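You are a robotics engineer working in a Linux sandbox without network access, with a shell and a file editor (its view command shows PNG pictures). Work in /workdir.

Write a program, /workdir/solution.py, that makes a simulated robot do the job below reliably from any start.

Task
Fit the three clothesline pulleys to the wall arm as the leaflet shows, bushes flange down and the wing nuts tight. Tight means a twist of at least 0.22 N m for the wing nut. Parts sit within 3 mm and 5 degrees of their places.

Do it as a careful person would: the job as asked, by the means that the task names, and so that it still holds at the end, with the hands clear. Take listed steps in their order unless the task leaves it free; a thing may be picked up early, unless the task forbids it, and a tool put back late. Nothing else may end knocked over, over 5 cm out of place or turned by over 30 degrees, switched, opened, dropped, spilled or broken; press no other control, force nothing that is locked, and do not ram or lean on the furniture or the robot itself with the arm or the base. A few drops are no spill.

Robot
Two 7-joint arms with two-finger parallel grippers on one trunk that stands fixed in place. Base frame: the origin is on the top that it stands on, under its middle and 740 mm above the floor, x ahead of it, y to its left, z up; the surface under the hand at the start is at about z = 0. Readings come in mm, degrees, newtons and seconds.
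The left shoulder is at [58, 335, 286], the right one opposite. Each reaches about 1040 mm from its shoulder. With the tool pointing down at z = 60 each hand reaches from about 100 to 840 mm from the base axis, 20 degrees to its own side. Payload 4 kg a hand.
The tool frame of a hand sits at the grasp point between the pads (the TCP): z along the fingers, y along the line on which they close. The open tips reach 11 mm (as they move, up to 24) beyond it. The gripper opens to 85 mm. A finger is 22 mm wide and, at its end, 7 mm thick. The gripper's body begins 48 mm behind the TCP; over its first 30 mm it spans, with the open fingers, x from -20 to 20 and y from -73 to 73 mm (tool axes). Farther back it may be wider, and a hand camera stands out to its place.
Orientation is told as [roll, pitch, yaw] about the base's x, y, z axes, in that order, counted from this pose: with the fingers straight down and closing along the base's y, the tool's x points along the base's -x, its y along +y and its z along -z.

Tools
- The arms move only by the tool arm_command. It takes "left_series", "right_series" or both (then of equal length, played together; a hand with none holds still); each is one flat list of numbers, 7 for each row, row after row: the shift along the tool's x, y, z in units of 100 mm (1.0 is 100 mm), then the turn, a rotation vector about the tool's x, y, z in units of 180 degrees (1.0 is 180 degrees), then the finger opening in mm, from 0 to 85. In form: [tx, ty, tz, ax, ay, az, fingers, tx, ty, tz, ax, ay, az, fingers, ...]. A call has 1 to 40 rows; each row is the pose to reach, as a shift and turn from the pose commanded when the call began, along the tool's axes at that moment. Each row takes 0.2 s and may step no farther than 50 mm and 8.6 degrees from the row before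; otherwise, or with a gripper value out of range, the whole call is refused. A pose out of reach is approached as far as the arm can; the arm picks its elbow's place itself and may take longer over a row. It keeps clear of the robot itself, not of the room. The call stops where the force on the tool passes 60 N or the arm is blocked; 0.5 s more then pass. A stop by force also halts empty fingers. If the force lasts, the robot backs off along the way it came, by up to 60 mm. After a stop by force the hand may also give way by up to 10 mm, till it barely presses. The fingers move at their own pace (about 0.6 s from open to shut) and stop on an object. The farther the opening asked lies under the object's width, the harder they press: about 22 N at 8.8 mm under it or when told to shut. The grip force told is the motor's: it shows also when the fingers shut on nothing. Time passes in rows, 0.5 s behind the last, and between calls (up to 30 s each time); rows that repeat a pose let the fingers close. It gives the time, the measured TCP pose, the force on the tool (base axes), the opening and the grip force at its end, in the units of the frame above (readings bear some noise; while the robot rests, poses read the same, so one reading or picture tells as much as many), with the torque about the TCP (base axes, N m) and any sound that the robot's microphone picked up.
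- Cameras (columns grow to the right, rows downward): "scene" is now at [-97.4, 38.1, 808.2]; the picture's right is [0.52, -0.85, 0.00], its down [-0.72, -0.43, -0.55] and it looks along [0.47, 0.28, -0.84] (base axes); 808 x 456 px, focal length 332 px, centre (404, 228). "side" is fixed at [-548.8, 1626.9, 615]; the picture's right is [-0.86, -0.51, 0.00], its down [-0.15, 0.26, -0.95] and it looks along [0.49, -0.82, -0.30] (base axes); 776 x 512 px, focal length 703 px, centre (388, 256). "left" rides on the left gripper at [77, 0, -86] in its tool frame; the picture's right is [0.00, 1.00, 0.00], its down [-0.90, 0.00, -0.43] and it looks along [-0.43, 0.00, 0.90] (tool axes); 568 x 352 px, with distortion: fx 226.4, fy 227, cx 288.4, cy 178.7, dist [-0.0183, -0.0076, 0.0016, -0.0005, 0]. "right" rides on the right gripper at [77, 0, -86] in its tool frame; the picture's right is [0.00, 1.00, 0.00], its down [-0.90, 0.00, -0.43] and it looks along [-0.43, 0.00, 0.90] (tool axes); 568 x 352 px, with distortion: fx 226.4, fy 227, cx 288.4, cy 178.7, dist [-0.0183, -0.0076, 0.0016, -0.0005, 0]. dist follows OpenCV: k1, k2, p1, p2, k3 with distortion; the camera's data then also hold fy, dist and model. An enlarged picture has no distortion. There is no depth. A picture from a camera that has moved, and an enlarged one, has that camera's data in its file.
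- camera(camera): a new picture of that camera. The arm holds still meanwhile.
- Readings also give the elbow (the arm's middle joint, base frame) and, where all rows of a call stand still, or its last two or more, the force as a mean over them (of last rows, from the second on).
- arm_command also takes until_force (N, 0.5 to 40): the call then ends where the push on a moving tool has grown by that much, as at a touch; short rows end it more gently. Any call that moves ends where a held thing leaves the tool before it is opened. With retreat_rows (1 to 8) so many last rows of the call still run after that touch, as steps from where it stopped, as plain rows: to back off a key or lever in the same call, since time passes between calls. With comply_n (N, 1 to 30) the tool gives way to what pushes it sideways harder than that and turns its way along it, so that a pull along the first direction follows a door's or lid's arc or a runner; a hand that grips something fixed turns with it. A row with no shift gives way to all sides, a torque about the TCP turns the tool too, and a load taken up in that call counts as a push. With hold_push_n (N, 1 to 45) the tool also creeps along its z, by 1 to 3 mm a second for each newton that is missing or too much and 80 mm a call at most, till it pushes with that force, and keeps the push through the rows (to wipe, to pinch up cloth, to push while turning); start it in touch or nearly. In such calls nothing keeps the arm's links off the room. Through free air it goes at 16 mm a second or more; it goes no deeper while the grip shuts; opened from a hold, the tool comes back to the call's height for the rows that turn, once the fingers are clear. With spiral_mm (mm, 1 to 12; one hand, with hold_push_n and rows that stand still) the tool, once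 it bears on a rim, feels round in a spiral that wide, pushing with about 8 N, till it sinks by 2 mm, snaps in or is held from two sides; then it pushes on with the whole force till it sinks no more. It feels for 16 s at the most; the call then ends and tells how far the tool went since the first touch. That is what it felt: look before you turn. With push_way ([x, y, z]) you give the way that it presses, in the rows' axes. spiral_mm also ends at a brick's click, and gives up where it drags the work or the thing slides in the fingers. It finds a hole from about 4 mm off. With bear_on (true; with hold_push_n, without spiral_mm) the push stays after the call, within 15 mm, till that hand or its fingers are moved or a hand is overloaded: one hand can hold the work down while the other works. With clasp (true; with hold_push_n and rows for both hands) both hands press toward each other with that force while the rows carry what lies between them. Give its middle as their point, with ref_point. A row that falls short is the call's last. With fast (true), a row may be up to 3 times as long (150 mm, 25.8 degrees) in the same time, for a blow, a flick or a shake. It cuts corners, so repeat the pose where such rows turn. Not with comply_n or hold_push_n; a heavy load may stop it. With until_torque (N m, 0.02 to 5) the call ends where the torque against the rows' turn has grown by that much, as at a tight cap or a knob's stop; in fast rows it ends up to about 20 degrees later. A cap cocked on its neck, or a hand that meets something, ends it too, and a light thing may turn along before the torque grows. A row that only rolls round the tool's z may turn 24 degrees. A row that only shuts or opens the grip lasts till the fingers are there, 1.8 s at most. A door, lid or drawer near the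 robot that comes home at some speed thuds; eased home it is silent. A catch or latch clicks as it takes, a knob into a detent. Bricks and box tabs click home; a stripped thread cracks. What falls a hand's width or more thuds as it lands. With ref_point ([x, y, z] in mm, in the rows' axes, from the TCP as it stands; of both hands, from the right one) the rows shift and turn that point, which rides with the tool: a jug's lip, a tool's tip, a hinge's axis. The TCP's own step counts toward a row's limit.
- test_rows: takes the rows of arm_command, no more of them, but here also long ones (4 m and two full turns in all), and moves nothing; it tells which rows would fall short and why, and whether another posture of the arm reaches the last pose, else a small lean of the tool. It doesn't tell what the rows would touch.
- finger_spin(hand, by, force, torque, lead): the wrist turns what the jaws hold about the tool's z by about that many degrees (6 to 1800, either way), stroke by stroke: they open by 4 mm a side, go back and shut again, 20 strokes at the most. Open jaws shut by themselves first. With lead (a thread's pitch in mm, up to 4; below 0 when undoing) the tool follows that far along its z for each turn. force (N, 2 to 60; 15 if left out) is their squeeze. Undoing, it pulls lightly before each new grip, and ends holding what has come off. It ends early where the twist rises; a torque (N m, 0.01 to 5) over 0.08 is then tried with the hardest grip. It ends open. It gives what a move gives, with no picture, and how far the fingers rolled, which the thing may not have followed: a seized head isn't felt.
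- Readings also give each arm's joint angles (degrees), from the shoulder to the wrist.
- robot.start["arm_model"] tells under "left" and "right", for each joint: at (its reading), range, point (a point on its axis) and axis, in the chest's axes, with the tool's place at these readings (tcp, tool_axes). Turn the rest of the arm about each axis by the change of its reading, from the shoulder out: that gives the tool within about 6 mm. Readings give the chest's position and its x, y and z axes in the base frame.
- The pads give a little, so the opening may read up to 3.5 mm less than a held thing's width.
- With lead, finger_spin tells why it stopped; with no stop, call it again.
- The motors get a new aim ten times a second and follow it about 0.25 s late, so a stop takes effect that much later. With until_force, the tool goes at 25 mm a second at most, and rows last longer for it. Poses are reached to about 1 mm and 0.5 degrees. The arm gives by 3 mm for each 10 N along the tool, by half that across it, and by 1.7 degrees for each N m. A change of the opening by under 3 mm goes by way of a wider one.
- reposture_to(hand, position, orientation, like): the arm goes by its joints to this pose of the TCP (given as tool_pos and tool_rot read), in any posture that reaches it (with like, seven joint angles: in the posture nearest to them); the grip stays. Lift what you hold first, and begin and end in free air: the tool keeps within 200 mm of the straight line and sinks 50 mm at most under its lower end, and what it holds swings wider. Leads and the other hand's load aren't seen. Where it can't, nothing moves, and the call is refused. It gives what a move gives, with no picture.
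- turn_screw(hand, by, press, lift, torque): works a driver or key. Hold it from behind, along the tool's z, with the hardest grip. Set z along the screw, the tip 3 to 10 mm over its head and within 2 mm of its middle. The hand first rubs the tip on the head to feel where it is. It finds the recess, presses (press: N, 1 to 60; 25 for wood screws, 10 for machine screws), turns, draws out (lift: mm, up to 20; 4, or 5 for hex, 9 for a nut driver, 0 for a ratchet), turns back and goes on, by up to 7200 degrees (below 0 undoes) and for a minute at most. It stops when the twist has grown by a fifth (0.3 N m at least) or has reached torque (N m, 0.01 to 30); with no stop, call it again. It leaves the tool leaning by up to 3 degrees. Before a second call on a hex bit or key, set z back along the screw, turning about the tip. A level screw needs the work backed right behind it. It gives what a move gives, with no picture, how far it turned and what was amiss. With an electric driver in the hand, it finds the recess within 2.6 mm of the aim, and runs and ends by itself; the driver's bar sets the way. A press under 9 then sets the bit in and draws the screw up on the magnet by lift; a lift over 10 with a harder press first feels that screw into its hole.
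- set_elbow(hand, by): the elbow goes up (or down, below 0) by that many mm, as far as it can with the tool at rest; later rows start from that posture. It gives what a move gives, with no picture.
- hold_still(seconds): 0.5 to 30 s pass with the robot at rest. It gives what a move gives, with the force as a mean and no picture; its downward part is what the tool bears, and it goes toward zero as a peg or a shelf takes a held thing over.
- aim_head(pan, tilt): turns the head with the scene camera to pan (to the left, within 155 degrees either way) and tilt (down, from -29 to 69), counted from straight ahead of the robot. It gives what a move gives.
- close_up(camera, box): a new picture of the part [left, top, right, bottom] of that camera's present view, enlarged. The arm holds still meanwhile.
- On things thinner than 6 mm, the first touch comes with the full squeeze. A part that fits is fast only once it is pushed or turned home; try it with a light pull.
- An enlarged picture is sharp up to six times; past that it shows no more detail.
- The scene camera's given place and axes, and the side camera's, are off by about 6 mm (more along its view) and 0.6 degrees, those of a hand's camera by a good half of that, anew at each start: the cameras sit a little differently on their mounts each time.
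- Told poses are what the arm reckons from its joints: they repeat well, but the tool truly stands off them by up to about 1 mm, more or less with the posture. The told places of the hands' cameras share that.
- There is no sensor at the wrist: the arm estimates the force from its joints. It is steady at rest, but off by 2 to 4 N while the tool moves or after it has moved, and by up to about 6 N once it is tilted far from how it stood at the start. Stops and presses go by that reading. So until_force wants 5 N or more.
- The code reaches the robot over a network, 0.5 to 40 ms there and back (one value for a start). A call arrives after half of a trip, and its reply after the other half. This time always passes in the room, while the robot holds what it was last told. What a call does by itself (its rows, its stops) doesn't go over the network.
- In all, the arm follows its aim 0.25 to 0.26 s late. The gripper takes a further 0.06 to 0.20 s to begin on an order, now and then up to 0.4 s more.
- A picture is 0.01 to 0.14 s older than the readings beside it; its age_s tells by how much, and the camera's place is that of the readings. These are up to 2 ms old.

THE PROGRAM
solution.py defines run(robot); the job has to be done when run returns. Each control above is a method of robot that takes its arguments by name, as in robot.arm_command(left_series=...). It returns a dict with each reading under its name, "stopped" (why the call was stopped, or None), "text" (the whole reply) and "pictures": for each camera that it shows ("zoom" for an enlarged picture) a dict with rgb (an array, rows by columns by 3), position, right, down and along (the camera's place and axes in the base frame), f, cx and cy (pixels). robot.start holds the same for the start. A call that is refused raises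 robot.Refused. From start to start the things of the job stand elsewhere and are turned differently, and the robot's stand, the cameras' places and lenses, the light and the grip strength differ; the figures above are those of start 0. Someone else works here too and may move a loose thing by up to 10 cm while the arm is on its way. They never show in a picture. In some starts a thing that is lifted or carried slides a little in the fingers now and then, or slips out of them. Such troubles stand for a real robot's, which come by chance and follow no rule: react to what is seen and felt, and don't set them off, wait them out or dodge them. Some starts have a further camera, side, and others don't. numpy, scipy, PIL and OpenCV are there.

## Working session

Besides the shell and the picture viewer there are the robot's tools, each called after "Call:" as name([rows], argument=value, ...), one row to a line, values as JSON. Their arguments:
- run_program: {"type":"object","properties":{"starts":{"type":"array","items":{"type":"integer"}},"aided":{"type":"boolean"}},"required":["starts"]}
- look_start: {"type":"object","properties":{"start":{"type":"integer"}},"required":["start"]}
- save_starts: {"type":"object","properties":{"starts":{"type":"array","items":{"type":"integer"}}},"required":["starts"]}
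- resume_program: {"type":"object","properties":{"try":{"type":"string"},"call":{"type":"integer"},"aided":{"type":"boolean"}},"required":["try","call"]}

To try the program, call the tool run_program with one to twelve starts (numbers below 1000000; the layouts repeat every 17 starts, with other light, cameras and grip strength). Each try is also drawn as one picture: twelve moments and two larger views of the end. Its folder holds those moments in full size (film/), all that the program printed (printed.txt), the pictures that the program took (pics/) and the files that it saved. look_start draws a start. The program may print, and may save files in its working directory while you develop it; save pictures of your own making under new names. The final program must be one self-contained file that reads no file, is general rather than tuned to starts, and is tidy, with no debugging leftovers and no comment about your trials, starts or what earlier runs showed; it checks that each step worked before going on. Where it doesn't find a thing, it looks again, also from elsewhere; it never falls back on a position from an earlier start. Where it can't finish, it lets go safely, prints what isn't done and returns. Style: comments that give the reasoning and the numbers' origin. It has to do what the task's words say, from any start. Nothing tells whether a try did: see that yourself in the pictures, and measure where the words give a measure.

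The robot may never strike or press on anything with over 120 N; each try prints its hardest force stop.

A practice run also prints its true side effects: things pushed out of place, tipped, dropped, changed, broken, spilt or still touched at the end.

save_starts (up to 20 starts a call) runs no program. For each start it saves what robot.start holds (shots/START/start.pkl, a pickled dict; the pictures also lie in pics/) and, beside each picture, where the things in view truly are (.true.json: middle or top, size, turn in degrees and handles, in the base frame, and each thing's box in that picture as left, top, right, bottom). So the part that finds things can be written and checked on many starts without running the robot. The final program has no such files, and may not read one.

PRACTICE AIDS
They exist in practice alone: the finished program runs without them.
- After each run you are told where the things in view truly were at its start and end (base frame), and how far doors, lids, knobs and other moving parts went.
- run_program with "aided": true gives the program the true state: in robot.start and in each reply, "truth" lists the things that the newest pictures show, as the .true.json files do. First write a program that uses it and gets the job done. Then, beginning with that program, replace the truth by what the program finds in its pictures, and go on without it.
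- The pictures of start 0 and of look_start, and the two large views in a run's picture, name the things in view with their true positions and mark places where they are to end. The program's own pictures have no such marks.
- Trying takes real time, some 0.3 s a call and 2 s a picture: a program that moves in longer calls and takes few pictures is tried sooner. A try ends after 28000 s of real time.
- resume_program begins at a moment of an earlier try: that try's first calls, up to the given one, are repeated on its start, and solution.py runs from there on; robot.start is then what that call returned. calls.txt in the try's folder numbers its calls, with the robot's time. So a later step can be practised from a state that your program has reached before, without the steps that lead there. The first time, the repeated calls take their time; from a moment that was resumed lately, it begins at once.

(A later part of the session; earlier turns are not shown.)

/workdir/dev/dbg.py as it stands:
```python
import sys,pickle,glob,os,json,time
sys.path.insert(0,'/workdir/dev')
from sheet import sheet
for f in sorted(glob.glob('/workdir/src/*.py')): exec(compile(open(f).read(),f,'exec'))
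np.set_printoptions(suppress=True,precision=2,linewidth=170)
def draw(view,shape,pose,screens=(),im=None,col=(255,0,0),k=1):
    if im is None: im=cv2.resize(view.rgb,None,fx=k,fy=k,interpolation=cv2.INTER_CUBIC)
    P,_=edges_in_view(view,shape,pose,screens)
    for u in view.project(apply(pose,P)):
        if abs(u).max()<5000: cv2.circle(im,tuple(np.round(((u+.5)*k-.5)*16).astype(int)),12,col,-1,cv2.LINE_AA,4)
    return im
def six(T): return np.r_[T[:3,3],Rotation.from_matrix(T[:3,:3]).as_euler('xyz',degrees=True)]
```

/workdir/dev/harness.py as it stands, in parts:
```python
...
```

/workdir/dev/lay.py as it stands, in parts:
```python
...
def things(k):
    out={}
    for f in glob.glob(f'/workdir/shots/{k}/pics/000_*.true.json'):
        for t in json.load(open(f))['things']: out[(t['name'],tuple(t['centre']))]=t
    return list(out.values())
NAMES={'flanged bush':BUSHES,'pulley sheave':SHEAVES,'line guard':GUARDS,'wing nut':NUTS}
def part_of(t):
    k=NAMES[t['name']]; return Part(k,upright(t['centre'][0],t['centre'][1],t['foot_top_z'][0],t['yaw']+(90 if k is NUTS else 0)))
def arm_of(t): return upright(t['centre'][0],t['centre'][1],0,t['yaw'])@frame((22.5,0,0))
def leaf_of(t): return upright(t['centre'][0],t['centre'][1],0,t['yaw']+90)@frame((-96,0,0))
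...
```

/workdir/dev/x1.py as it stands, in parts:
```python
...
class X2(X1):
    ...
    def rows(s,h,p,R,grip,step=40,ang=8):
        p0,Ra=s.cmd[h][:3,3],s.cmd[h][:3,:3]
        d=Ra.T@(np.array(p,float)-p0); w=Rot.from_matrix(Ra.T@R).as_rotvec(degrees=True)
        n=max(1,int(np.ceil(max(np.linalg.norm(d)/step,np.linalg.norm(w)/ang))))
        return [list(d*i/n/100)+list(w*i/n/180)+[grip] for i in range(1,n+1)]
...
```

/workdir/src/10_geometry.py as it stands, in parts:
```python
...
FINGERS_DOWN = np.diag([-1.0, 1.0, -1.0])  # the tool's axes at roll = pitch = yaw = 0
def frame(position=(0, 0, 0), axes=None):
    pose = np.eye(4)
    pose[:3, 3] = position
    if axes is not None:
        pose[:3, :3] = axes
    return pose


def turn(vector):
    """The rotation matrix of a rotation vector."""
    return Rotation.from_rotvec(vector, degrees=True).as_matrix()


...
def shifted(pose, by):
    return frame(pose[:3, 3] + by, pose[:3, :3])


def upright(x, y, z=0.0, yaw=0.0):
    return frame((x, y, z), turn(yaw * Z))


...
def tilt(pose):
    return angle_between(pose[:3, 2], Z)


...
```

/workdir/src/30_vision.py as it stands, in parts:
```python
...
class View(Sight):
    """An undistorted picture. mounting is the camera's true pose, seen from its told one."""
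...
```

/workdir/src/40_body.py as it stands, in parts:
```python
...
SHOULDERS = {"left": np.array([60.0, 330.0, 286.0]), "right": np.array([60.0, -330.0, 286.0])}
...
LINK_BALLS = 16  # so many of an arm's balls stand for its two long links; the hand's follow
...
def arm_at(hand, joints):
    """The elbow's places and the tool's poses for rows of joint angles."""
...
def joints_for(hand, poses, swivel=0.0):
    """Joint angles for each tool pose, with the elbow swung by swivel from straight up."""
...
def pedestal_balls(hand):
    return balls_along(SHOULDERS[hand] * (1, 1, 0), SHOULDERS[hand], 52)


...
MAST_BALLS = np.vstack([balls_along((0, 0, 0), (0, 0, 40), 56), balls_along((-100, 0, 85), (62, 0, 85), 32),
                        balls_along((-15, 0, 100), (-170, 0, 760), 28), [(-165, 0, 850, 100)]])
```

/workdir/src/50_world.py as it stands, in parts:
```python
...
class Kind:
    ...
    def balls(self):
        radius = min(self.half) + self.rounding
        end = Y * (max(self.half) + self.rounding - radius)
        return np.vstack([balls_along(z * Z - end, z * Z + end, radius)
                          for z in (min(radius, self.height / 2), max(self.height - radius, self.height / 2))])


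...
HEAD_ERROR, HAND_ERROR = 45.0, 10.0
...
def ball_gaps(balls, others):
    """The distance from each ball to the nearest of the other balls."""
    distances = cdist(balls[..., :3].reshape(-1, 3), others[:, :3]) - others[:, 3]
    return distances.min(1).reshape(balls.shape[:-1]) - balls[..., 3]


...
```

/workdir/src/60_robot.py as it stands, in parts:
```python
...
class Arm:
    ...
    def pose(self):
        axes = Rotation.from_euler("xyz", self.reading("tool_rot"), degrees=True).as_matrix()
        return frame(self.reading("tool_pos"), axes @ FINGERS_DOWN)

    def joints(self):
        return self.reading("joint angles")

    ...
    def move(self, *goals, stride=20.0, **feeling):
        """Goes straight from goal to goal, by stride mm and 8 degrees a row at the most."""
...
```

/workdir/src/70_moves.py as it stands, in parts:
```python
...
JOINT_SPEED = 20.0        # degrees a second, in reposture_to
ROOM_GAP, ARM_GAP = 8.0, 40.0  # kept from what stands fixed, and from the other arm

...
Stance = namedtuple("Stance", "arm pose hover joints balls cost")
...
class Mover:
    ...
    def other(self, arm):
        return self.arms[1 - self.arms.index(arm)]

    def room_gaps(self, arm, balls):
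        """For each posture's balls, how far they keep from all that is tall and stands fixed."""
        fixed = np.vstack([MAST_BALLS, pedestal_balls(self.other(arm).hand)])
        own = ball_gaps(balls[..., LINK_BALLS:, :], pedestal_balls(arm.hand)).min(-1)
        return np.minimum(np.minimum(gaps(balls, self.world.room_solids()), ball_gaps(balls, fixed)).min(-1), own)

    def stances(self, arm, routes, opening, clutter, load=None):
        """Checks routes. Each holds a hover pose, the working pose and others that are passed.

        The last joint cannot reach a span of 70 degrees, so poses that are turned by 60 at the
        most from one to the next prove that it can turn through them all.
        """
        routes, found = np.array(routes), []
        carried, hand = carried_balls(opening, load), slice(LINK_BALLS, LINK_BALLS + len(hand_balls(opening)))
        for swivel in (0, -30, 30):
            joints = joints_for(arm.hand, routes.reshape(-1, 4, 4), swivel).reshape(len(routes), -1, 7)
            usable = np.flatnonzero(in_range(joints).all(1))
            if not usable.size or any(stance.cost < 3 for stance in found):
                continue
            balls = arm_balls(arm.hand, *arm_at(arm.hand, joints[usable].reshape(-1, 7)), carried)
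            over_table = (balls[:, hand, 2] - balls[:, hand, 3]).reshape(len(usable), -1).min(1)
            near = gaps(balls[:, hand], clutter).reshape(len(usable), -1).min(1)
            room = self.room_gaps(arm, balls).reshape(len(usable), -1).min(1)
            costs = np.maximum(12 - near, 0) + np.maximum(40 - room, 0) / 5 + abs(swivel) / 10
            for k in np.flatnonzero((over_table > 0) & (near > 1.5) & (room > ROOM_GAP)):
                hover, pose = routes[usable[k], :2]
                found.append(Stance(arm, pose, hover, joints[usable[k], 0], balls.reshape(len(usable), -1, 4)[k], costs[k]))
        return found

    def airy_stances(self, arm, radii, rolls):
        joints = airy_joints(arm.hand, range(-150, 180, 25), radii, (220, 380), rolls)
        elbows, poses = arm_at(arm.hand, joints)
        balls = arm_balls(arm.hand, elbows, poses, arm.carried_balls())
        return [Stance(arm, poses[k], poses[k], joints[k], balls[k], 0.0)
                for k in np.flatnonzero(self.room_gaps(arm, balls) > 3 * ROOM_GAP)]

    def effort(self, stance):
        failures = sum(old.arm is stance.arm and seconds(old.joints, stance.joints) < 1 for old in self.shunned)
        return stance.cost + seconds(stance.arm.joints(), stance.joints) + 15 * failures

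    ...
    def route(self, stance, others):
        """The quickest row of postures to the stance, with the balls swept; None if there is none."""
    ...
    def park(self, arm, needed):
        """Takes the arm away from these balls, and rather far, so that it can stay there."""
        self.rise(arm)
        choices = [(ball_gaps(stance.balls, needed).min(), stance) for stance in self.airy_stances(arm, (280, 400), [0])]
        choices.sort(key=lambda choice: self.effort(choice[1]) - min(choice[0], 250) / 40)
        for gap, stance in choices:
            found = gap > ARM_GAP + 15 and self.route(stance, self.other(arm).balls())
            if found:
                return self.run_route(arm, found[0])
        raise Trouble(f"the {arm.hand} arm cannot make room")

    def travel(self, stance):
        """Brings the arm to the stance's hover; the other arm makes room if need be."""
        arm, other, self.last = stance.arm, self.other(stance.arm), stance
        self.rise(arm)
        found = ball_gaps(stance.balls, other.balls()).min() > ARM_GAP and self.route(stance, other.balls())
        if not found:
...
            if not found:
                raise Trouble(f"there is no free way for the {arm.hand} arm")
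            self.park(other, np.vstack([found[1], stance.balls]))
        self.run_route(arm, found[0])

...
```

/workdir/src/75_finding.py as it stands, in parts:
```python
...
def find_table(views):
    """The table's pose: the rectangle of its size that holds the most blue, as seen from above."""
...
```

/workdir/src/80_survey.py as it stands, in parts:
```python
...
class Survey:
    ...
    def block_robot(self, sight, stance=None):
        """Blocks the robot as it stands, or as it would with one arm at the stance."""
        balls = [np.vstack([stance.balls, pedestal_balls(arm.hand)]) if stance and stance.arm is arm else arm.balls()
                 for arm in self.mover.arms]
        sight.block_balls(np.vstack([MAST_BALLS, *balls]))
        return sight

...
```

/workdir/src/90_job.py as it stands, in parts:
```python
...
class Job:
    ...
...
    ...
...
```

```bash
            view.block(apply(leaflet, LEAFLET_OUTLINE))
            deck_score, deck = find_deck(view, table, whole)
            if min(share, leaflet_score, deck_score) > 0.5:
                self.world.table, self.world.leaflet, self.world.wall_arm = table, leaflet, deck
                return
        self.head = (self.head[0] + 20, self.head[1] - 4)
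        raise Trouble("table, leaflet and wall arm are not all seen")

    def go_to_see(self, worth):
        """Takes a hand to the high posture whose sight is worth most for its time; returns that arm."""
        stances = [stance for arm in self.mover.arms
                   for stance in self.mover.airy_stances(arm, (280, 430, 580), (-120, -60, 0, 60, 120))]
        values = [worth(self.block_robot(stance.arm.camera.sight(stance.pose), stance))
                  / (40 + self.mover.effort(stance)) for stance in stances]
        if max(values, default=0) <= 0:
            return None
        stance = stances[np.argmax(values)]
        self.mover.travel(stance)
        return stance.arm

    def overview(self, points):
        """A hand's picture that shows as many of these points as may be."""
        arm = self.go_to_see(lambda sight: (sight.sees(points, 25).mean() ** 2
                                            * min(sight.pixels_per_mm(points).min(), 0.45)))
        if arm is None:
            raise Trouble("no hand can get a view of the work")
        return self.block_robot(arm.camera.whole())

    def measure_leaflet(self):
        outline = apply(self.world.leaflet, LEAFLET_OUTLINE)
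        view = self.overview(np.vstack([np.linspace(a, b, 5) for a, b in zip(outline, np.roll(outline, 1, 0))]))
        score, leaflet = find_leaflet(view, self.world.leaflet, (60 * X, 60 * Y), 5, 12)
        if score < 0.5:
            raise Trouble("the leaflet is not seen well")
        self.world.leaflet, self.world.doubt = leaflet, HAND_ERROR

    def measure_wall_arm(self):
        """Finds the wall arm from above. It may have been moved by 100 mm since it was last seen."""
        world = self.world
        view = self.overview(apply(world.wall_arm, grid(50, 200 * X, 50 * Y) - 20 * X))
        view.block(apply(world.leaflet, LEAFLET_OUTLINE))
        score, deck = find_deck(view, world.wall_arm, (160 * X, 130 * Y))
        # The deck is the same both ways round; the wall plate tells its ends apart.
        support, pose = max((locate(view, WALL_ARM, deck @ way, (10 * X, 10 * Y), (9, 9, 0.5, 0.1, 0.1, 2))
                             for way in (np.eye(4), upright(-40, 0, 0, 180))), key=lambda entry: entry[0])
        if score < 0.5 or support < GOOD_FIT:
            raise Trouble("the wall arm is not seen well")
        world.wall_arm, world.wall_arm_sure = levelled(pose), True

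    def covered(self, sight):
        """The cells of the table on which a part would show well."""
        points = apply(self.world.table, self.cells) + 10 * Z
        return sight.sees(points, 14) & (sight.pixels_per_mm(points) > 0.4)

    def scan(self, arm):
        """Brings the record of loose parts up to date with this hand's view."""
        world = self.world
        view = self.block_furniture(self.block_robot(arm.camera.whole()))
        self.unseen &= ~self.covered(view)
        mask, levels = foreground(view, world.table)
        for part in list(world.loose):
            if view.sees(part.middle(), part.kind.radius()) and view.pixels_per_mm(part.middle()) > 0.4:
                pixels = view.project(points_in(part.solid())).round().astype(int).clip(0, view.size - 1)
                if mask[pixels[:, 1], pixels[:, 0]].mean() < 0.1:
                    world.loose.remove(part)
                    self.forget(part.middle(), 130)
                    self.unseen &= ~self.covered(view)
        for part in world.loose:
            view.block(points_in(part.solid(), 4))
        for _ in range(20):
            blobs = find_blobs(view, mask, world.table)
            if not blobs:
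                break
            place, pixels = blobs[0]
            part = identify(self.block_robot(arm.camera.around(place, 55)), place, kinds_by_colour(levels[pixels]), ())
            if part:
                world.loose = [old for old in world.loose if apart(old.pose, part.pose) > 24] + [part]
                view.block(points_in(part.solid(), 4))
            if not part or (pixels & (view.blocked == 0)).sum() > 0.8 * pixels.sum():
                view.blocked[pixels] = 1

    def forget(self, point, radius):
        self.unseen |= length((apply(self.world.table, self.cells) - point)[:, :2]) < radius

    def search(self, kind):
        """Looks over the table until enough parts of the kind are known, or all of it is seen."""
        while len(self.world.of_kind(kind)) < len(self.world.lacking(kind)):
            before = self.unseen.sum()
            arm = self.go_to_see(lambda sight: (self.covered(self.block_furniture(sight)) & self.unseen).sum())
            if arm:
                self.scan(arm)
            if self.unseen.sum() >= before:
                self.unseen[:] = True
                if not self.world.of_kind(kind):
                    raise Trouble(f"no {kind.name} is to be seen")
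                return

    def calibrate(self, arm):
        """Finds where the hand's camera truly sits, from one part seen from three sides."""
        hand = hand_balls(arm.opening())
        for part in sorted(self.world.loose, key=lambda part: apart(part.pose, arm.pose())):
            routes = [[hover_over(part.pose @ upright(0, 0, 0, yaw + more) @ frame(axes=FINGERS_DOWN), hand)
                       for more in (0, 0, 45, 90, 135, 180)] for yaw in range(0, 360, 30)]
            stances = self.mover.stances(arm, routes, arm.opening(), [])
            if stances:
                break
        else:
            raise Trouble(f"the {arm.hand} hand has no part to adjust its camera on")
        self.mover.travel(min(stances, key=self.mover.effort))
        sightings = []
        for angle in (0, 90, 90):
            if angle:
                arm.swing(arm.aim[:3, 3], angle)
            view = arm.camera.around(part.middle(), part.kind.radius() + 22)
            support, pose = locate(view, part.kind.shape, part.pose, (16 * X, 16 * Y), (9, 9, 9, 0.3, 0.3, 5),
                                   8 * Z * bool(part.kind.period), [arm.finger_screen()])
            if support < GOOD_FIT:
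                self.world.loose.remove(part)
                self.forget(part.middle(), 130)
                raise Trouble(f"the {part.kind.name} is no longer there")
            sightings.append((view.told, apply(inverse(view.pose), pose[:3, 3])))

        def misses(guess):
            # Over so small a range of distances, a turn of the camera acts as a shift does.
            place = np.r_[guess[3:], 0]
            return np.concatenate([apply(told, guess[:3] + seen) - place for told, seen in sightings])

        fit = least_squares(misses, np.r_[0, 0, 0, part.pose[:2, 3]])
        if length(fit.fun.reshape(-1, 3)[:, :2]).max() > 1.2:
            raise Trouble("the three views of a part do not agree")
        arm.camera.mounting, arm.camera.calibrated = frame(fit.x[:3]), True

    def screens(self, arm, index):
        """What may hide something on this stud."""
        return [arm.finger_screen()] + [part.screen() for part in self.world.stack(index) + ([arm.held()] if arm.load else [])]

    def refit_wall_arm(self, arm, index):
        """From above a stud: takes the wall arm's turn from its edges, its place from that stud."""
        world = self.world
        view = self.block_robot(arm.camera.whole())
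        for part in itertools.chain(*map(world.stack, range(3))):
            view.block(points_in(part.solid(), 2))
        support, pose = locate(view, WALL_ARM, world.stud(1), (8 * X, 8 * Y), (3, 3, 0.3, 0.1, 0.1, 2))
        if support > GOOD_FIT:
            world.wall_arm = upright(*pose[:2, 3], 0, heading(pose[:3, 0]))
            stud = world.stud(index)
            view = arm.camera.around(apply(stud, 42 * Z), 24)
            support, pose = locate(view, STUD, stud, (6 * X, 6 * Y), (9, 9, 0.1, 0.1, 0.1, 0.1), screens=self.screens(arm, index))
        if support < GOOD_FIT:
            world.wall_arm_sure = False
            raise Trouble("the wall arm is not where it was")
        world.wall_arm = shifted(world.wall_arm, (pose - stud)[:3, 3] * (1, 1, 0))

    def refit_load(self, arm):
        """Measures how the part sits in the fingers. It can slide and tip only between the pads."""
        part, axes, screens = arm.held(), arm.pose()[:3, :3], [arm.finger_screen()]
        view = arm.camera.around(part.middle(), part.kind.radius() + 12)
        x, y, z = axes.T
        firm = locate(view, part.kind.shape, part.pose, (4 * x, 1 * y), (3, 1, 0.1, 0.2, 0.2, 2), screens=screens, axes=axes)
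        slid = locate(view, part.kind.shape, part.pose, (8 * x, 1 * y, 8 * z), (3, 1, 3, 1, 6, 2), 24 * y, screens, axes)
        support, pose = slid if slid[0] > firm[0] + 0.05 else firm
        if support < GOOD_FIT:
            raise Trouble(f"the {part.kind.name} does not sit as it should in the fingers")
        arm.load = Part(part.kind, inverse(arm.pose()) @ pose)

    def refit_on_stud(self, arm, index, part, turns=0.0, height_leeway=0.3):
        """The part (with its pose in the stud's frame) as it is seen there, or None if it is not."""
        stud, kind = self.world.stud(index), part.kind
        pose = stud @ part.pose
        view = arm.camera.around(apply(pose, Z * kind.height / 2), kind.radius() + 12)
        screens = [arm.finger_screen(), (STUD, stud)]
        screens += [other.screen() for other in self.world.stack(index) if other.kind is not kind]
        support, pose = locate(view, kind.shape, pose, (5 * X, 5 * Y), (3, 3, height_leeway, 0.5, 0.5, 5), turns * Z, screens)
        if support < GOOD_FIT or apart(pose, stud) > 3:
            return None
        return Part(kind, inverse(stud) @ pose)


EOF
cat > src/90_job.py <<'EOF'
# ---------------------------------------------------------------------------
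# The job.
# ---------------------------------------------------------------------------

# The hand leans only where it could not reach otherwise. Onto a stud it leans by 25 degrees at most.
LEANS = (0, -5, 5, -10, 10, -17, 17, -25, 25, -33, 33, -40)
RELAY_COST = 30.0    # seconds for putting a part down and taking it anew
IMPOSSIBLE = 1e4
SET_BACK = 45.0      # so far back, a held part does not hide the stud from the hand's camera
TWIST = 0.5          # N m: the 0.22 that is asked for, and twice the reading's noise
STROKE = 190.0       # a half turn brings the wings round to where they were; a little more in hand


def lean_cost(lean):
    return 0.04 * lean ** 2


def cheapest(stances):
    return min((stance.cost for stance in stances), default=IMPOSSIBLE)


class Job:
    def __init__(self, robot):
        link = Link(robot)
        self.world = World()
        self.arms = [Arm(link, "left"), Arm(link, "right")]
        self.mover = Mover(self.world, self.arms)
        self.survey = Survey(link, self.world, self.mover)
        self.tight = set()

    # --- Where and how the hands can work ---

    def pick_stances(self, arm, part, lean):
        kind = part.kind
        opening = kind.width + 20
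        routes = [descent(part.pose @ upright(0, 0, 0, yaw) @ kind.grip(lean), hand_balls(opening)) for yaw in kind.yaws()]
        return self.mover.stances(arm, routes, opening, self.world.clutter_solids(but_part=part))

    def table_stances(self, arm, load, place):
        opening = load.kind.width + 14
        carried = carried_balls(opening, load)
        routes = [descent(place @ upright(0, 0, 0, yaw) @ inverse(load.pose), carried) for yaw in load.kind.yaws()]
        return self.mover.stances(arm, routes, opening, self.world.clutter_solids(), load)

    def stud_stances(self, arm, load, index):
        kind = load.kind
        opening, pivot = kind.width + 14, self.world.stud(index)[:3, 3]
        carried, routes = carried_balls(opening, load), []
        for yaw in kind.yaws() if kind is GUARDS else range(0, 360, 15):
            pose = self.world.stud(index, NUT_START_Z if kind is NUTS else kind.seat_z) @ upright(0, 0, 0, yaw) @ inverse(load.pose)
            routes.append(descent(pose, carried, SET_BACK))
            if kind is NUTS:
                routes[-1] += [turned_about(pose, pivot, angle * Z) for angle in (-60, -120)]
        return self.mover.stances(arm, routes, opening, self.world.clutter_solids(but_stud=index), load)

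    def turning_stances(self, index):
        """Stances whose pose is the end of a stroke, and whose hover is above its beginning."""
        base, found = self.world.stack(index)[-1].pose[:3, 3], []
        for lean in [lean for lean in LEANS if abs(lean) <= 25]:
            routes = []
            for yaw in range(0, 360, 15):
                poses = [upright(*base, yaw + angle) @ HUBS.grip(lean) for angle in np.linspace(0, STROKE, 9)]
                lowest = [shifted(pose, Z * (NUTS.seat_z - base[2])) for pose in poses]
                routes.append([hover_over(poses[-1], hand_balls(56)), poses[0], *lowest])
            for arm in self.arms:
                found += [stance._replace(cost=5 * stance.cost + 5 * lean_cost(lean)) for stance in
                          self.mover.stances(arm, routes, 56, self.world.clutter_solids(but_stud=index))]
            if cheapest(found) < 5 * lean_cost(abs(lean) + 5):
                break
        return found

    def plan(self, kind):
        """Pairs the parts with the studs. Returns one pair: (part, stud, arm and lean that take
        the part, arm and lean that fit it). If the two differ, the part is put down between."""
        parts, studs = self.world.of_kind(kind), self.world.lacking(kind)
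        for leans in (LEANS[:1], LEANS):
            ways = [(arm, lean) for arm in self.arms for lean in leans]
            extra = np.array([lean_cost(lean) for _, lean in ways])
            taking = np.array([[cheapest(self.pick_stances(arm, part, lean)) for arm, lean in ways] for part in parts])
            fitting = np.array([[cheapest(self.stud_stances(arm, Part(kind, inverse(kind.grip(lean))), index))
                                 if abs(lean) <= 25 else IMPOSSIBLE for arm, lean in ways] for index in studs])
            # For each part, stud, way to take and way to fit.
            costs = (taking + extra)[:, None, :, None] + fitting[None, :, None, :] + (1 - np.eye(len(ways))) * (RELAY_COST + extra)
            best = costs.min((2, 3))
            pairs = list(zip(*linear_sum_assignment(best)))
            if max(best[pair] for pair in pairs) < 5:
                break
        k, m = min(pairs, key=lambda pair: best[pair])
        if best[k, m] >= IMPOSSIBLE:
            raise Trouble(f"no {kind.name} can be brought to a stud")
        take, fit = np.unravel_index(costs[k, m].argmin(), costs.shape[2:])
        return parts[k], studs[m], ways[take], ways[fit]

    # --- Handling parts ---

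    def pick(self, arm, part, lean):
        kind, world = part.kind, self.world

        def look(arm):
            nonlocal part
            if part in world.loose:
                world.loose.remove(part)
            self.survey.scan(arm)
            before, part = part, min(world.of_kind(kind), key=lambda other: apart(other.pose, part.pose), default=None)
            if part is None or apart(part.pose, before.pose) > 120:
                self.survey.forget(before.middle(), 130)
                raise Trouble(f"the {kind.name} is no longer there")

        arm.set_fingers(kind.width + 20)
        stance = self.mover.approach(lambda: self.pick_stances(arm, part, lean), look)
        if arm.feel(stance.hover, stance.pose) and arm.pose()[2, 3] > stance.pose[2, 3] + 3:
            raise Trouble(f"the fingers met something above the {kind.name}")
        arm.set_fingers(0)
        # The pads give, so the opening reads up to 3.5 mm less than the part's width.
        if not -4 < arm.opening() - kind.width < 2.5:
            raise Trouble(f"the fingers did not close on the {kind.name}")
        world.loose.remove(part)
        arm.load = Part(kind, inverse(kind.grip(lean)))
        self.mover.rise(arm)

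    def let_go(self, arm):
        arm.load = None
        arm.set_fingers(arm.opening() + 15)
        self.mover.rise(arm)

    def put_down(self, arm, taker=None):
        """Stands the held part on a free spot, from which the taker (arm, lean) can take it well."""
        kind, world = arm.load.kind, self.world
        spots = apply(world.table, grid(40, (TABLE_HALF[0] - 100) * X, (TABLE_HALF[1] - 100) * Y))
        spots = spots[np.argsort(length(spots - arm.pose()[:3, 3]))]
        place = None

        def stances():
            nonlocal place
            balls = np.c_[spots + 15 * Z, np.full(len(spots), kind.radius())]
            free = np.minimum(gaps(balls, world.clutter_solids() + world.room_solids()) - 30, ball_gaps(balls, MAST_BALLS) - 80)
            for spot, yaw in itertools.product(spots[free > 0], range(0, kind.period or 1, 45)):
                place = upright(*spot, yaw)
                if not taker or cheapest(self.pick_stances(taker[0], Part(kind, place), taker[1])) < 4:
                    found = self.table_stances(arm, arm.load, place)
                    if cheapest(found) < 4:
                        return found
            return []

        def look(arm):
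            self.survey.scan(arm)
            self.survey.refit_load(arm)

        stance = self.mover.approach(stances, look)
        arm.feel(stance.hover, shifted(stance.pose, 6 * Z))
        arm.feel(shifted(stance.pose, -1.5 * Z), stride=2.5)
        if arm.held().pose[2, 3] > 5:
            raise Trouble(f"the {kind.name} met something above the table")
        world.loose.append(Part(kind, place))
        self.let_go(arm)

    def mount(self, arm, index):
        """Puts the held part on the stud."""
        kind, world = arm.load.kind, self.world
        rest_z = NUT_START_Z if kind is NUTS else kind.seat_z

        def look(arm):
            self.survey.refit_wall_arm(arm, index)
            self.survey.refit_load(arm)

        for _ in range(3):
            stance = self.mover.approach(lambda: self.stud_stances(arm, arm.load, index), look)
            entry = shifted(stance.pose, Z * (STUD_TOP_Z + 4 - rest_z))
            arm.move(hover_over(stance.pose, arm.carried_balls()), entry, stride=10.0)
            arm.settle()
            arm.feel(entry, shifted(stance.pose, -1.5 * Z), stride=2.5)
            if arm.held().pose[2, 3] < rest_z + 1.8:
                break
            self.mover.rise(arm)
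        else:
            raise Trouble(f"the {kind.name} does not go onto the stud")
        if kind is NUTS:
            arm.swing(world.stud(index)[:3, 3], -120)
        yaw = heading((inverse(world.wall_arm) @ arm.held().pose)[:3, 0])
        self.let_go(arm)
        part = self.survey.refit_on_stud(arm, index, Part(kind, upright(0, 0, rest_z, yaw)), 16 * (kind is NUTS))
        if part is None:
            self.survey.forget(world.stud(index)[:3, 3], 250)
            raise Trouble(f"the {kind.name} has not stayed on the stud")
        world.fitted[index].append(part)

    def fit_one(self, kind):
        self.survey.search(kind)
        part, index, taker, fitter = self.plan(kind)
        arm, lean = taker
        if not arm.camera.calibrated:
            return self.survey.calibrate(arm)
        self.pick(arm, part, lean)
        if fitter == taker:
            self.mount(arm, index)
        else:
            self.put_down(arm, fitter)

    # --- Tightening ---

    def tighten(self, index):
        world = self.world

        def look(arm, turns=90):
            nut = self.survey.refit_on_stud(arm, index, world.fitted[index][-1], turns, 0.7)
            if nut is None:
                world.wall_arm_sure = False
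                raise Trouble("the wing nut is not seen on its stud")
            # The nut moves with the wall arm, which may have given way a little.
            world.wall_arm = world.wall_arm @ frame(nut.pose[:3, 3] * (1, 1, 0))
            world.fitted[index][-1].pose = upright(0, 0, max(nut.pose[2, 3], NUTS.seat_z), heading(nut.pose[:3, 0]))

        def first_look(arm):
            self.survey.refit_wall_arm(arm, index) if False else None
            look(arm)

        arm = min(self.turning_stances(index), key=self.mover.effort).arm
        if not arm.camera.calibrated:
            return self.survey.calibrate(arm)
        arm.set_fingers(56)
        stance = self.mover.approach(lambda: [s for s in self.turning_stances(index) if s.arm is arm], first_look)
        planned, ahead = world.stack(index)[-1].pose[:3, 3], STROKE
        for _ in range(22):
            nut = world.stack(index)[-1].pose
            pivot, end = nut[:3, 3], shifted(stance.pose, nut[:3, 3] - planned)
            if arm.feel(turned_about(end, pivot, ahead * Z)):
                raise Trouble("the fingers met something beside the wing nut")
            stroke = min((heading(nut[:3, 0]) - heading(end[:3, 1]) - 35) % 180 + 35, STROKE)
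            arm.swing(pivot, stroke - ahead)
            zero = arm.reading("torque")[2]
            arm.set_fingers(0)
            arm.move(shifted(arm.aim, -4.5 * Z))
            pushing = arm.aim
            stopped = arm.swing(pivot, -stroke, until_torque=0.3)
            if stopped:
                for _ in range(10):
                    if arm.reading("torque")[2] - zero > TWIST:
                        self.tight.add(index)
                        return self.let_go(arm)
                    arm.swing(pivot, -3)
            ahead = wrapped(heading(arm.pose()[:3, 1]) - heading(end[:3, 1]) - 90) + 90
            arm.set_fingers(56)
            world.fitted[index][-1].pose = upright(0, 0, -PITCH * (stroke - ahead) / 360, ahead - stroke) @ world.fitted[index][-1].pose
            look(arm, 32)
        raise Trouble("the wing nut does not get tight")

    # --- The order of things ---

    def free_hand(self, arm):
        """After a trouble: lets go of what is fixed, puts down what is carried, and comes up."""
        if arm.load and arm.opening() < arm.load.kind.width - 6:
            arm.load = None
            self.survey.unseen[:] = True
        if not arm.load and arm.fingers == 0:
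            self.let_go(arm)
        self.mover.rise(arm)

    def next_step(self):
        """What is to be done next, or None if the job is done."""
        world = self.world
        if world.table is None:
            return self.survey.find_room
        if world.doubt > HAND_ERROR:
            return self.survey.measure_leaflet
        if not world.wall_arm_sure:
            return self.survey.measure_wall_arm
        for arm in self.arms:
            if arm.load:
                return lambda: self.put_down(arm)
        for index in set(range(3)) - set(world.lacking(NUTS)) - self.tight:
            return lambda: self.tighten(index)
        for kind in KINDS:
            if world.lacking(kind):
                return lambda: self.fit_one(kind)
        return None

    def work(self):
        troubles = 0
        while troubles < 25:
            try:
                for arm in self.arms:
                    self.free_hand(arm)
                step = self.next_step()
                if step is None:
                    return
                step()
            except Trouble as trouble:
                print(f"Trying anew: {trouble}.")
                troubles += 1
                self.mover.shun_last()


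def run(robot):
    Job(robot).work()
EOF
python3 - <<'EOF'
def sub(path, old, new):
    s=open(path).read(); assert s.count(old)==1,(path,old,s.count(old)); open(path,'w').write(s.replace(old,new))
sub('/workdir/src/50_world.py','''        self.wall_arm = None
''','''        self.wall_arm = None
        self.wall_arm_sure = False
''')
EOF
cat > dev/harness.py <<'EOF'


# ======== development harness ========
import json, time, traceback, pickle, sys
np.set_printoptions(suppress=True, precision=2, linewidth=200)
_LOG = []
_T0 = time.time()
def six(T): return np.r_[T[:3,3],Rotation.from_matrix(T[:3,:3]).as_euler('xyz',degrees=True)].round(2)
def log(*a):
    with open('log.txt','a') as f: print(*a,file=f)
class Proxy:
    def __init__(s,robot): s._r=robot; s.start=robot.start; s.Refused=robot.Refused; s.n=0; s.truth=robot.start.get('truth'); s.time=0
    def __getattr__(s,name):
        def call(**k):
            t=time.time()
            try: r=getattr(s._r,name)(**k)
            except s.Refused as e:
                log('   REFUSED',name,{a:b for a,b in k.items() if 'series' not in a},e); raise
            s.n+=1; s.time=r.get('time_s',s.time)
            h=k.get('hand') or ('left' if 'left_series' in k else 'right' if 'right_series' in k else None)
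            if r.get('truth') is not None: s.truth=r['truth']
            rec={a:b for a,b in r.items() if a not in('pictures','text')}
            with open('calls.jsonl','a') as f: print(json.dumps(dict(n=s.n,name=name,args=k,r=rec),default=lambda o:np.asarray(o).tolist()),file=f)
            if h:
                extra={a:b for a,b in r.items() if a not in('text','truth','pictures','stopped','time_s') and not a.startswith(('left_','right_','chest','head'))}
                log('   %d t%.0f'%(s.n,s.time),name[:6],h[0],len(k.get(h+'_series',[]))//7,{a:b for a,b in k.items() if a.startswith(('until','hold','spiral'))} or '',r[h+'_tool_pos'],r[h+'_tool_rot'],'F',r[h+'_ft_force'],'T',r[h+'_torque'][2],'op',r[h+'_opening'],'q',np.round(r[h+'_joint angles']).astype(int),r['stopped'] or '',extra or '')
            elif name!='hold_still': log('   %d t%.0f'%(s.n,s.time),name,k)
            return r
        return call
NAMES={'bush':'flanged bush','sheave':'pulley sheave','guard':'line guard','wing nut':'wing nut'}
SHAPE_NAME={id(BUSH):'flanged bush',id(SHEAVE):'pulley sheave',id(GUARD):'line guard',id(NUT):'wing nut',id(STUD):'stud',id(WALL_ARM):'wall arm'}
def true_near(name,p):
    c=[t for t in (PROXY.truth or []) if t['name']==name]
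    if not c: return ''
    t=min(c,key=lambda t:length(np.array(t['centre'][:2])-p[:2])); return 'true %s z%s yaw %s tilt %s'%(t['centre'][:2],t['foot_top_z'][0],t['yaw'],t['tilt'])
_locate=locate
def locate(view,shape,pose,shifts,leeway,turns=0*Z,screens=(),axes=np.eye(3)):
    t=time.process_time(); s,p=_locate(view,shape,pose,shifts,leeway,turns,screens,axes); name=SHAPE_NAME[id(shape)]
    c=apply(p,[-22.5,0,0]) if name=='wall arm' else p[:3,3]
    log('  locate',name,'%.2f'%s,np.r_[c,six(p)[3:]].round(1),'moved',(p-pose)[:3,3].round(1),true_near('wall arm' if name=='stud' else name,c),'%.1fs'%(time.process_time()-t))
    with open('locate.pkl','ab') as f:
        pickle.dump(dict(n=PROXY.n,name=name,pose=pose,shifts=shifts,leeway=leeway,turns=turns,axes=axes,result=(s,p),mounting=inverse(view.told)@view.pose,blocked=cv2.imencode('.png',view.blocked)[1],
            screens=[(SHAPE_NAME.get(id(a)) or 2*abs(a.solids[0].outline[:,0]).min()-.4,b) for a,b in screens]),f)
    return s,p
def short(v):
    if isinstance(v,Arm): return v.hand
    if isinstance(v,Part): return '%s%s'%(v.kind.name,six(v.pose)[[0,1,2,5]].round())
    if isinstance(v,Kind): return v.name
    if isinstance(v,Stance): return 'stance(%s %s q%s cost %.1f)'%(v.arm.hand,six(v.pose).round(),v.joints.round(),v.cost)
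    if isinstance(v,np.ndarray): return str(six(v)) if v.shape==(4,4) else 'arr%s'%(v.shape,)
    if isinstance(v,(tuple,list)): return '('+', '.join(map(short,v[:5]))+')'
    if isinstance(v,float): return '%.2f'%v
    return '' if callable(v) or isinstance(v,Sight) else str(v)
def trace(owner,names):
    for name in names.split():
        f=getattr(owner,name) if owner else globals()[name]
        def g(*a,f=f,name=name,**k):
            if owner: log(name.upper(),*[short(v) for v in a[1:]])
            t=time.process_time(); r=f(*a,**k)
            if r is not None or not owner: log(' ',name,'->',short(r),'%.1fs'%(time.process_time()-t))
            return r
        if owner: setattr(owner,name,g)
        else: globals()[name]=g
trace(Job,'plan pick put_down mount tighten'); trace(Mover,'travel park')
trace(Survey,'find_room measure_leaflet measure_wall_arm scan search calibrate refit_load')
trace(None,'find_table find_leaflet find_deck identify kinds_by_colour')
_print=print
def print(*a,**k):
    if 'file' not in k: log('PRINT',*a); a=('[%d t%.0f]'%(PROXY.n,PROXY.time),)+tuple(str(v)[:200] for v in a)
    _print(*a,**k)
def state(job):
    w=job.world; pk=lambda p:p and (KINDS.index(p.kind),p.pose)
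    return dict(world={k:v for k,v in vars(w).items() if k not in('loose','fitted')},loose=[pk(p) for p in w.loose],fitted=[[pk(p) for p in f] for f in w.fitted],tight=set(job.tight),unseen=job.survey.unseen.copy(),
        arms=[(a.camera.mounting,a.camera.calibrated,a.fingers,pk(a.load),a.camera.on_hand,a.camera.first.f,a.camera.first.centre,a.camera.first.size) for a in job.arms])
_next=Job.next_step
def next_step(job):
    log('STEP at call',PROXY.n,'real %.0f cpu %.0f'%(time.time()-_T0,time.process_time()),[len(f) for f in job.world.fitted],[a.camera.mounting[:3,3].round(1) for a in job.arms],'loose',len(job.world.loose))
    with open('states.pkl','ab') as f: pickle.dump((PROXY.n,state(job)),f)
    if STOP(job): return None
    return _next(job)
Job.next_step=next_step
STOP=lambda job:False
_run=run
def run(robot):
    global PROXY
    PROXY=Proxy(robot)
    try: _run(PROXY)
    except Exception: log(traceback.format_exc()); print(traceback.format_exc()[-600:][:200]); _print(traceback.format_exc()[-500:])
    print('end real %.0f cpu %.0f'%(time.time()-_T0,time.process_time()))
EOF
cat > dev/mk.sh <<'EOF'
#!/bin/bash
cd /workdir; cat src/*.py dev/harness.py > solution.py; [ -n "$1" ] && echo "$1" >> solution.py; python3 -m py_compile solution.py && python3 -m pyflakes solution.py 2>/dev/null | head
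EOF
chmod +x dev/mk.sh; dev/mk.sh; echo ok
```

```text
ok
```

```bash
cd /workdir && cat > dev/fake.py <<'EOF'
__name__='x'
exec(open('/workdir/dev/lay.py').read())
class Fake:
    class Refused(Exception): pass
    def __init__(s,k):
        s.start=pickle.load(open(f'/workdir/shots/{k}/start.pkl','rb')); s.r={a:b for a,b in s.start.items() if a!='pictures'}; s.t=0; s.n=0; s.width=0; s.sw={}
    def T(s,h): return frame(s.r[h+'_tool_pos'],Rotation.from_euler('xyz',s.r[h+'_tool_rot'],degrees=True).as_matrix()@FINGERS_DOWN)
    def set(s,h,T,q):
        s.r[h+'_tool_pos']=T[:3,3]; s.r[h+'_tool_rot']=Rotation.from_matrix(T[:3,:3]@FINGERS_DOWN).as_euler('xyz',degrees=True); s.r[h+'_joint angles']=q; s.r[h+'_elbow']=arm_at(h,q[None])[0][0]
    def hold_still(s,seconds): s.t+=seconds; return s.r
    def reposture_to(s,hand,position,orientation,like):
        q=np.array(like); s.t+=.7+abs(q-s.r[hand+'_joint angles']).max()/20; s.n+=1; s.set(hand,arm_at(hand,q[None])[1][0],q); return s.r
    def arm_command(s,**k):
        h='left' if 'left_series' in k else 'right'; rows=np.array(k[h+'_series']).reshape(-1,7); assert len(rows)<=40; l=rows[-1]; s.t+=.5+.2*len(rows)
        T=s.T(h)@frame(l[:3]*100,turn(l[3:6]*180)); Q=np.vstack([joints_for(h,T[None],w) for w in(0,-30,30)])
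        q0=np.array(s.r[h+'_joint angles']); s.set(h,T,Q[abs(Q-q0)[:,:6].max(1).argmin()]); s.r[h+'_opening']=max(l[6],s.width-1); return s.r
def dry(k,verbose=False):
    rb=Fake(k); job=Job(rb); w=job.world; T=things(k); out=[]
    w.loose=[part_of(t) for t in T if t['name'] in NAMES]
    for p in w.loose:
        if not p.kind.period: p.pose=upright(*p.pose[:2,3])
    w.wall_arm=arm_of([t for t in T if t['name']=='wall arm'][0]); w.leaflet=leaf_of([t for t in T if t['name']=='leaflet'][0]); w.doubt=HAND_ERROR; w.wall_arm_sure=True
    sv=job.survey; v=sv.block_robot(View(rb.start['pictures']['scene'])); w.table=find_table([v])[1]
    for a in job.arms: a.camera.calibrated=True; a.move(shifted(a.aim,Z*(372-a.aim[2,3])))
    keep=[]
    def scan(arm):
        if keep and keep[0] not in w.loose: w.loose.append(keep[0])
    sv.scan=scan; sv.refit_wall_arm=lambda *a:None; sv.refit_load=lambda *a:None; sv.refit_on_stud=lambda arm,i,part,*a:part
    pick=job.pick
    def p2(arm,part,lean):
        keep[:]=[part]; rb.width=part.kind.width; pick(arm,part,lean); keep[:]=[]; out.append('%s%s%s'%(part.kind.name[0],arm.hand[0].upper(),lean or ''))
    job.pick=p2
    pd=job.put_down
    def p3(*a): pd(*a); out[-1]+='>'
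    job.put_down=p3
    pk=job.mover.park
    def p4(*a): pk(*a); out.append('.')
    job.mover.park=p4
    def tighten(i):
        rb.width=0; st=min(job.turning_stances(i),key=job.mover.effort); job.mover.travel(st); job.tight.add(i); out.append('T%s%d(%.0f)'%(st.arm.hand[0].upper(),180-tilt(st.pose),st.cost))
    job.tighten=tighten
    t=time.time(); job.work(); print(k,'robot %.0f s, %d repost, cpu %.0f'%(rb.t,rb.n,time.time()-t),' '.join(out),flush=True); return job
for k in (map(int,sys.argv[1:]) if sys.argv[1:] else range(17)): dry(k)
EOF
timeout 560 python3 dev/fake.py 2>&1 | cut -c1-220 | uniq -c | tail -60
```

```text
     25 Trying anew: the left arm cannot make room.
      1 0 robot 66 s, 7 repost, cpu 34 . bR bL .
     25 Trying anew: the left arm cannot make room.
      1 1 robot 135 s, 14 repost, cpu 24 bL bL bL-5 . sR . sR
     25 Trying anew: the left arm cannot make room.
      1 2 robot 91 s, 11 repost, cpu 46 bR . bR bL-25 .
      1 Trying anew: the left arm cannot make room.
     24 Trying anew: the right arm cannot make room.
      1 3 robot 214 s, 27 repost, cpu 36 . bR bL . . bR sR> sR . sL sL
     25 Trying anew: the left arm cannot make room.
      1 4 robot 617 s, 68 repost, cpu 16 bL . bL bL-10 sL sL-5 sL-10 gR gR10> gR10> gR10> gR10> gR10> gR10> gR10> gR10> gR10> gR10> gR10> gR10> gR10> gR10> gR10> gR10> gR10> gR10> gR10> gR10> gR10> gR10> gR10> gR10> gR10
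     25 Trying anew: the left arm cannot make room.
      1 5 robot 82 s, 8 repost, cpu 24 bL-5 bL-17 bL-33>
     25 Trying anew: the right arm cannot make room.
      1 6 robot 215 s, 23 repost, cpu 15 bL bL-10 . bR-10 sR sL . sL gL
     25 Trying anew: the right arm cannot make room.
      1 7 robot 208 s, 22 repost, cpu 15 bL bL bL10 sL sL5 sL-10 gL gL
      1 Trying anew: the left arm cannot make room.
      1 8 robot 372 s, 44 repost, cpu 17 . bR bL . bL-17 sL sL . sR5 . gL gL gL wL . TR0(0) . wL . TR0(0) . wL . TR0(0)
     25 Trying anew: the left arm cannot make room.
      1 9 robot 69 s, 8 repost, cpu 28 bL . . bR
     25 Trying anew: the left arm cannot make room.
      1 10 robot 28 s, 2 repost, cpu 31 bL
     25 Trying anew: the left arm cannot make room.
      1 11 robot 125 s, 14 repost, cpu 35 bR . bL . bL-17 sL
     25 Trying anew: the left arm cannot make room.
      1 12 robot 128 s, 16 repost, cpu 29 bR . bL . bL sL
     25 Trying anew: the left arm cannot make room.
      1 13 robot 29 s, 2 repost, cpu 54 bL
     25 Trying anew: the left arm cannot make room.
      1 14 robot 126 s, 15 repost, cpu 42 . bR bL-5 . bL . sR
     25 Trying anew: the left arm cannot make room.
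      1 15 robot 59 s, 6 repost, cpu 26 . bR bR
     25 Trying anew: the right arm cannot make room.
      1 16 robot 167 s, 19 repost, cpu 22 bL bL bL17 sL sL sL-17
```

```bash
cd /workdir && cat > /tmp/d.py <<'EOF'
import sys; sys.argv=['x']
src=open('/workdir/dev/fake.py').read().rsplit('for k in (map',1)[0]
exec(src)
_park=Mover.park
def park(self,arm,needed):
    try: return _park(self,arm,needed)
    except Trouble:
        ch=[(ball_gaps(s.balls,needed).min(),s) for s in self.airy_stances(arm,(280,400),[0])]
        print(arm.hand,six(arm.pose()),arm.joints(),'other',six(self.other(arm).pose()),'goal',six(self.last.pose))
        b=arm.balls(); print('now gap',ball_gaps(b,self.other(arm).balls()).min(), 'room',self.room_gaps(arm,b[None,:-7]))
        print([(round(g),*six(s.pose)[:3].round().astype(int).tolist()) for g,s in ch if g>30])
        raise SystemExit
Mover.park=park
for k in (10,13,7):
    try: dry(k)
    except SystemExit: pass
EOF
python3 /tmp/d.py 2>&1 | cut -c1-700
```

```text
left [ 407.45  282.12  119.3  -180.      0.    -92.  ] [  7.85  21.92  -0.   120.05   0.    38.03  84.15] other [ 500.6 -212.6  372.   180.     0.1  179.9] goal [202.36 387.65  30.93 180.    -5.   105.  ]
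now gap 384.07647757168075 room [107.05]
[(35, -182, 190, 220), (46, -286, 130, 220), (42, -286, 130, 380), (31, -9, -64, 380), (35, 240, 544, 380), (32, 132, 600, 220), (33, 132, 600, 380), (31, 164, 716, 220), (30, 164, 716, 380), (33, 11, 606, 220), (38, -9, 724, 220), (36, -9, 724, 380), (34, -101, 559, 220), (45, -169, 658, 220), (41, -169, 658, 380), (35, -182, 470, 220), (46, -286, 530, 220), (44, -286, 530, 380)]
left [ 283.39  107.5   119.3  -180.      0.   -134.  ] [ 44.88  18.48  -0.   126.16   0.    35.37  89.12] other [ 481.3 -252.4  372.   180.     0.   180. ] goal [  91.3   227.79   30.93 -180.      5.   -120.  ]
now gap 300.202900667322 room [161.18]
[]
right [456.2 -58.2 372.  180.    0.1 179.8] [ 34.49  23.21  -0.    65.19   0.06  91.51 145.31] other [462.42 265.55 109.98 180.     0.    -2.  ] goal [444.99  65.25  29.9  180.   -10.   -14.  ]
now gap 198.5245695242989 room [11.]
[]
```

```bash
cd /workdir && python3 - <<'EOF'
def sub(path, old, new):
    s=open(path).read(); assert s.count(old)==1,(path,old,s.count(old)); open(path,'w').write(s.replace(old,new))
p='src/70_moves.py'
sub(p,'ROOM_GAP, ARM_GAP = 8.0, 40.0  # kept from what stands fixed, and from the other arm','ROOM_GAP, ARM_GAP = 8.0, 20.0  # the least that is kept from what stands fixed, and from the other arm')
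sub(p,'''        fixed = np.vstack([MAST_BALLS, pedestal_balls(self.other(arm).hand)])
        own = ball_gaps(balls[..., LINK_BALLS:, :], pedestal_balls(arm.hand)).min(-1)
''','''        # The other arm's shoulder stays where it is, however that arm makes room.
        other = self.other(arm).hand
        fixed = np.vstack([MAST_BALLS, pedestal_balls(other), [*SHOULDERS[other] + 20 * Z, 54 + ARM_GAP]])
        own = ball_gaps(balls[..., LINK_BALLS:, :], pedestal_balls(arm.hand)).min(-1)
        balls = balls[..., 2:, :]  # nor can its own shoulder keep farther off
''')
sub(p,'''        return [Stance(arm, poses[k], poses[k], joints[k], balls[k], 0.0)
                for k in np.flatnonzero(self.room_gaps(arm, balls) > 3 * ROOM_GAP)]
''','''        room = self.room_gaps(arm, balls)
        return [Stance(arm, poses[k], poses[k], joints[k], balls[k], max(40 - room[k], 0) / 2)
                for k in np.flatnonzero(room > ROOM_GAP)]
''')
sub(p,'''        choices = [(ball_gaps(stance.balls, needed).min(), stance) for stance in self.airy_stances(arm, (280, 400), [0])]
        choices.sort(key=lambda choice: self.effort(choice[1]) - min(choice[0], 250) / 40)
        for gap, stance in choices:
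            found = gap > ARM_GAP + 15 and self.route(stance, self.other(arm).balls())
''','''        choices = [(ball_gaps(stance.balls, needed), stance) for stance in self.airy_stances(arm, (280, 400), [0])]
        choices.sort(key=lambda choice: self.effort(choice[1]) - np.minimum(choice[0], 250).mean() / 20
                     - min(choice[0].min(), 100) / 5)
        for gap, stance in choices:
            found = gap.min() > ARM_GAP and self.route(stance, self.other(arm).balls())
''')
sub(p,'''        found = ball_gaps(stance.balls, other.balls()).min() > ARM_GAP and self.route(stance, other.balls())
        if not found:
            found = self.route(stance, pedestal_balls(other.hand) - (0, 0, 0, ARM_GAP))
''','''        wide_berth = other.balls() + (0, 0, 0, 2 * ARM_GAP)
        found = ball_gaps(stance.balls, wide_berth).min() > ARM_GAP and self.route(stance, wide_berth)
        if not found:
            found = self.route(stance, pedestal_balls(other.hand) - (0, 0, 0, ARM_GAP))
''')
EOF
(timeout 280 python3 dev/fake.py 0 1 2 3 4 5 6 7 8 > /tmp/a.txt 2>&1 &  timeout 280 python3 dev/fake.py 9 10 11 12 13 14 15 16 > /tmp/b.txt 2>&1; wait); cat /tmp/a.txt /tmp/b.txt | cut -c1-220 | uniq -c | tail -60
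```

```text
      1 0 robot 389 s, 48 repost, cpu 10 . bR bL . . bR-17 sL . sL sL gL gL gR . . wL . TR0(0) . wL . TR0(0) . wL . TR0(0)
      1 1 robot 380 s, 44 repost, cpu 10 bL bL bL-5 . sR sR . sR-5 gR . gL gL wL . TR0(0) . wL . TR0(0) . wL . TR0(0)
      1 2 robot 387 s, 53 repost, cpu 12 bR . bR bL-25 . sL-5 . sR-5 sL-17 . gL gL gR . . wL . TR0(0) . wL . TR0(0) . wL . TR0(0)
      1 3 robot 391 s, 52 repost, cpu 7 . bR bL . . bR . sR . . sL sL . gL . gL . gR . wL . TR0(0) wR TR0(0) . wL . TR0(0)
      1 Traceback (most recent call last):
      1   File "/workdir/dev/fake.py", line 43, in <module>
      1     for k in (map(int,sys.argv[1:]) if sys.argv[1:] else range(17)): dry(k)
      1                                                                      ~~~^^^
      1   File "/workdir/dev/fake.py", line 42, in dry
      1     t=time.time(); job.work(); print(k,'robot %.0f s, %d repost, cpu %.0f'%(rb.t,rb.n,time.time()-t),' '.join(out),flush=True); return job
      1                    ~~~~~~~~^^
      1   File "/workdir/src/90_job.py", line 286, in work
      1     step()
      1     ~~~~^^
      1   File "/workdir/src/90_job.py", line 271, in <lambda>
      1     return lambda: self.tighten(index)
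      1                    ~~~~~~~~~~~~^^^^^^^
      1   File "/workdir/dev/fake.py", line 40, in tighten
      1     rb.width=0; st=min(job.turning_stances(i),key=job.mover.effort); job.mover.travel(st); job.tight.add(i); out.append('T%s%d(%.0f)'%(st.arm.hand[0].upper(),180-tilt(st.pose),st.cost))
      1                    ~~~^^^^^^^^^^^^^^^^^^^^^^^^^^^^^^^^^^^^^^^^^^^^^
      1 ValueError: min() iterable argument is empty
      1 9 robot 450 s, 60 repost, cpu 15 bL . . bR . bR-10 sL5 . . sR sL-33 .> . sR . gL . gR-5 . . gL10 . wL . TR0(0) wR TR0(0) . wL . TR0(0)
      1 Traceback (most recent call last):
      1   File "/workdir/dev/fake.py", line 43, in <module>
      1     for k in (map(int,sys.argv[1:]) if sys.argv[1:] else range(17)): dry(k)
      1                                                                      ~~~^^^
      1   File "/workdir/dev/fake.py", line 42, in dry
      1     t=time.time(); job.work(); print(k,'robot %.0f s, %d repost, cpu %.0f'%(rb.t,rb.n,time.time()-t),' '.join(out),flush=True); return job
      1                    ~~~~~~~~^^
      1   File "/workdir/src/90_job.py", line 286, in work
      1     step()
      1     ~~~~^^
      1   File "/workdir/src/90_job.py", line 271, in <lambda>
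      1     return lambda: self.tighten(index)
      1                    ~~~~~~~~~~~~^^^^^^^
      1   File "/workdir/dev/fake.py", line 40, in tighten
      1     rb.width=0; st=min(job.turning_stances(i),key=job.mover.effort); job.mover.travel(st); job.tight.add(i); out.append('T%s%d(%.0f)'%(st.arm.hand[0].upper(),180-tilt(st.pose),st.cost))
      1                    ~~~^^^^^^^^^^^^^^^^^^^^^^^^^^^^^^^^^^^^^^^^^^^^^
      1 ValueError: min() iterable argument is empty
```

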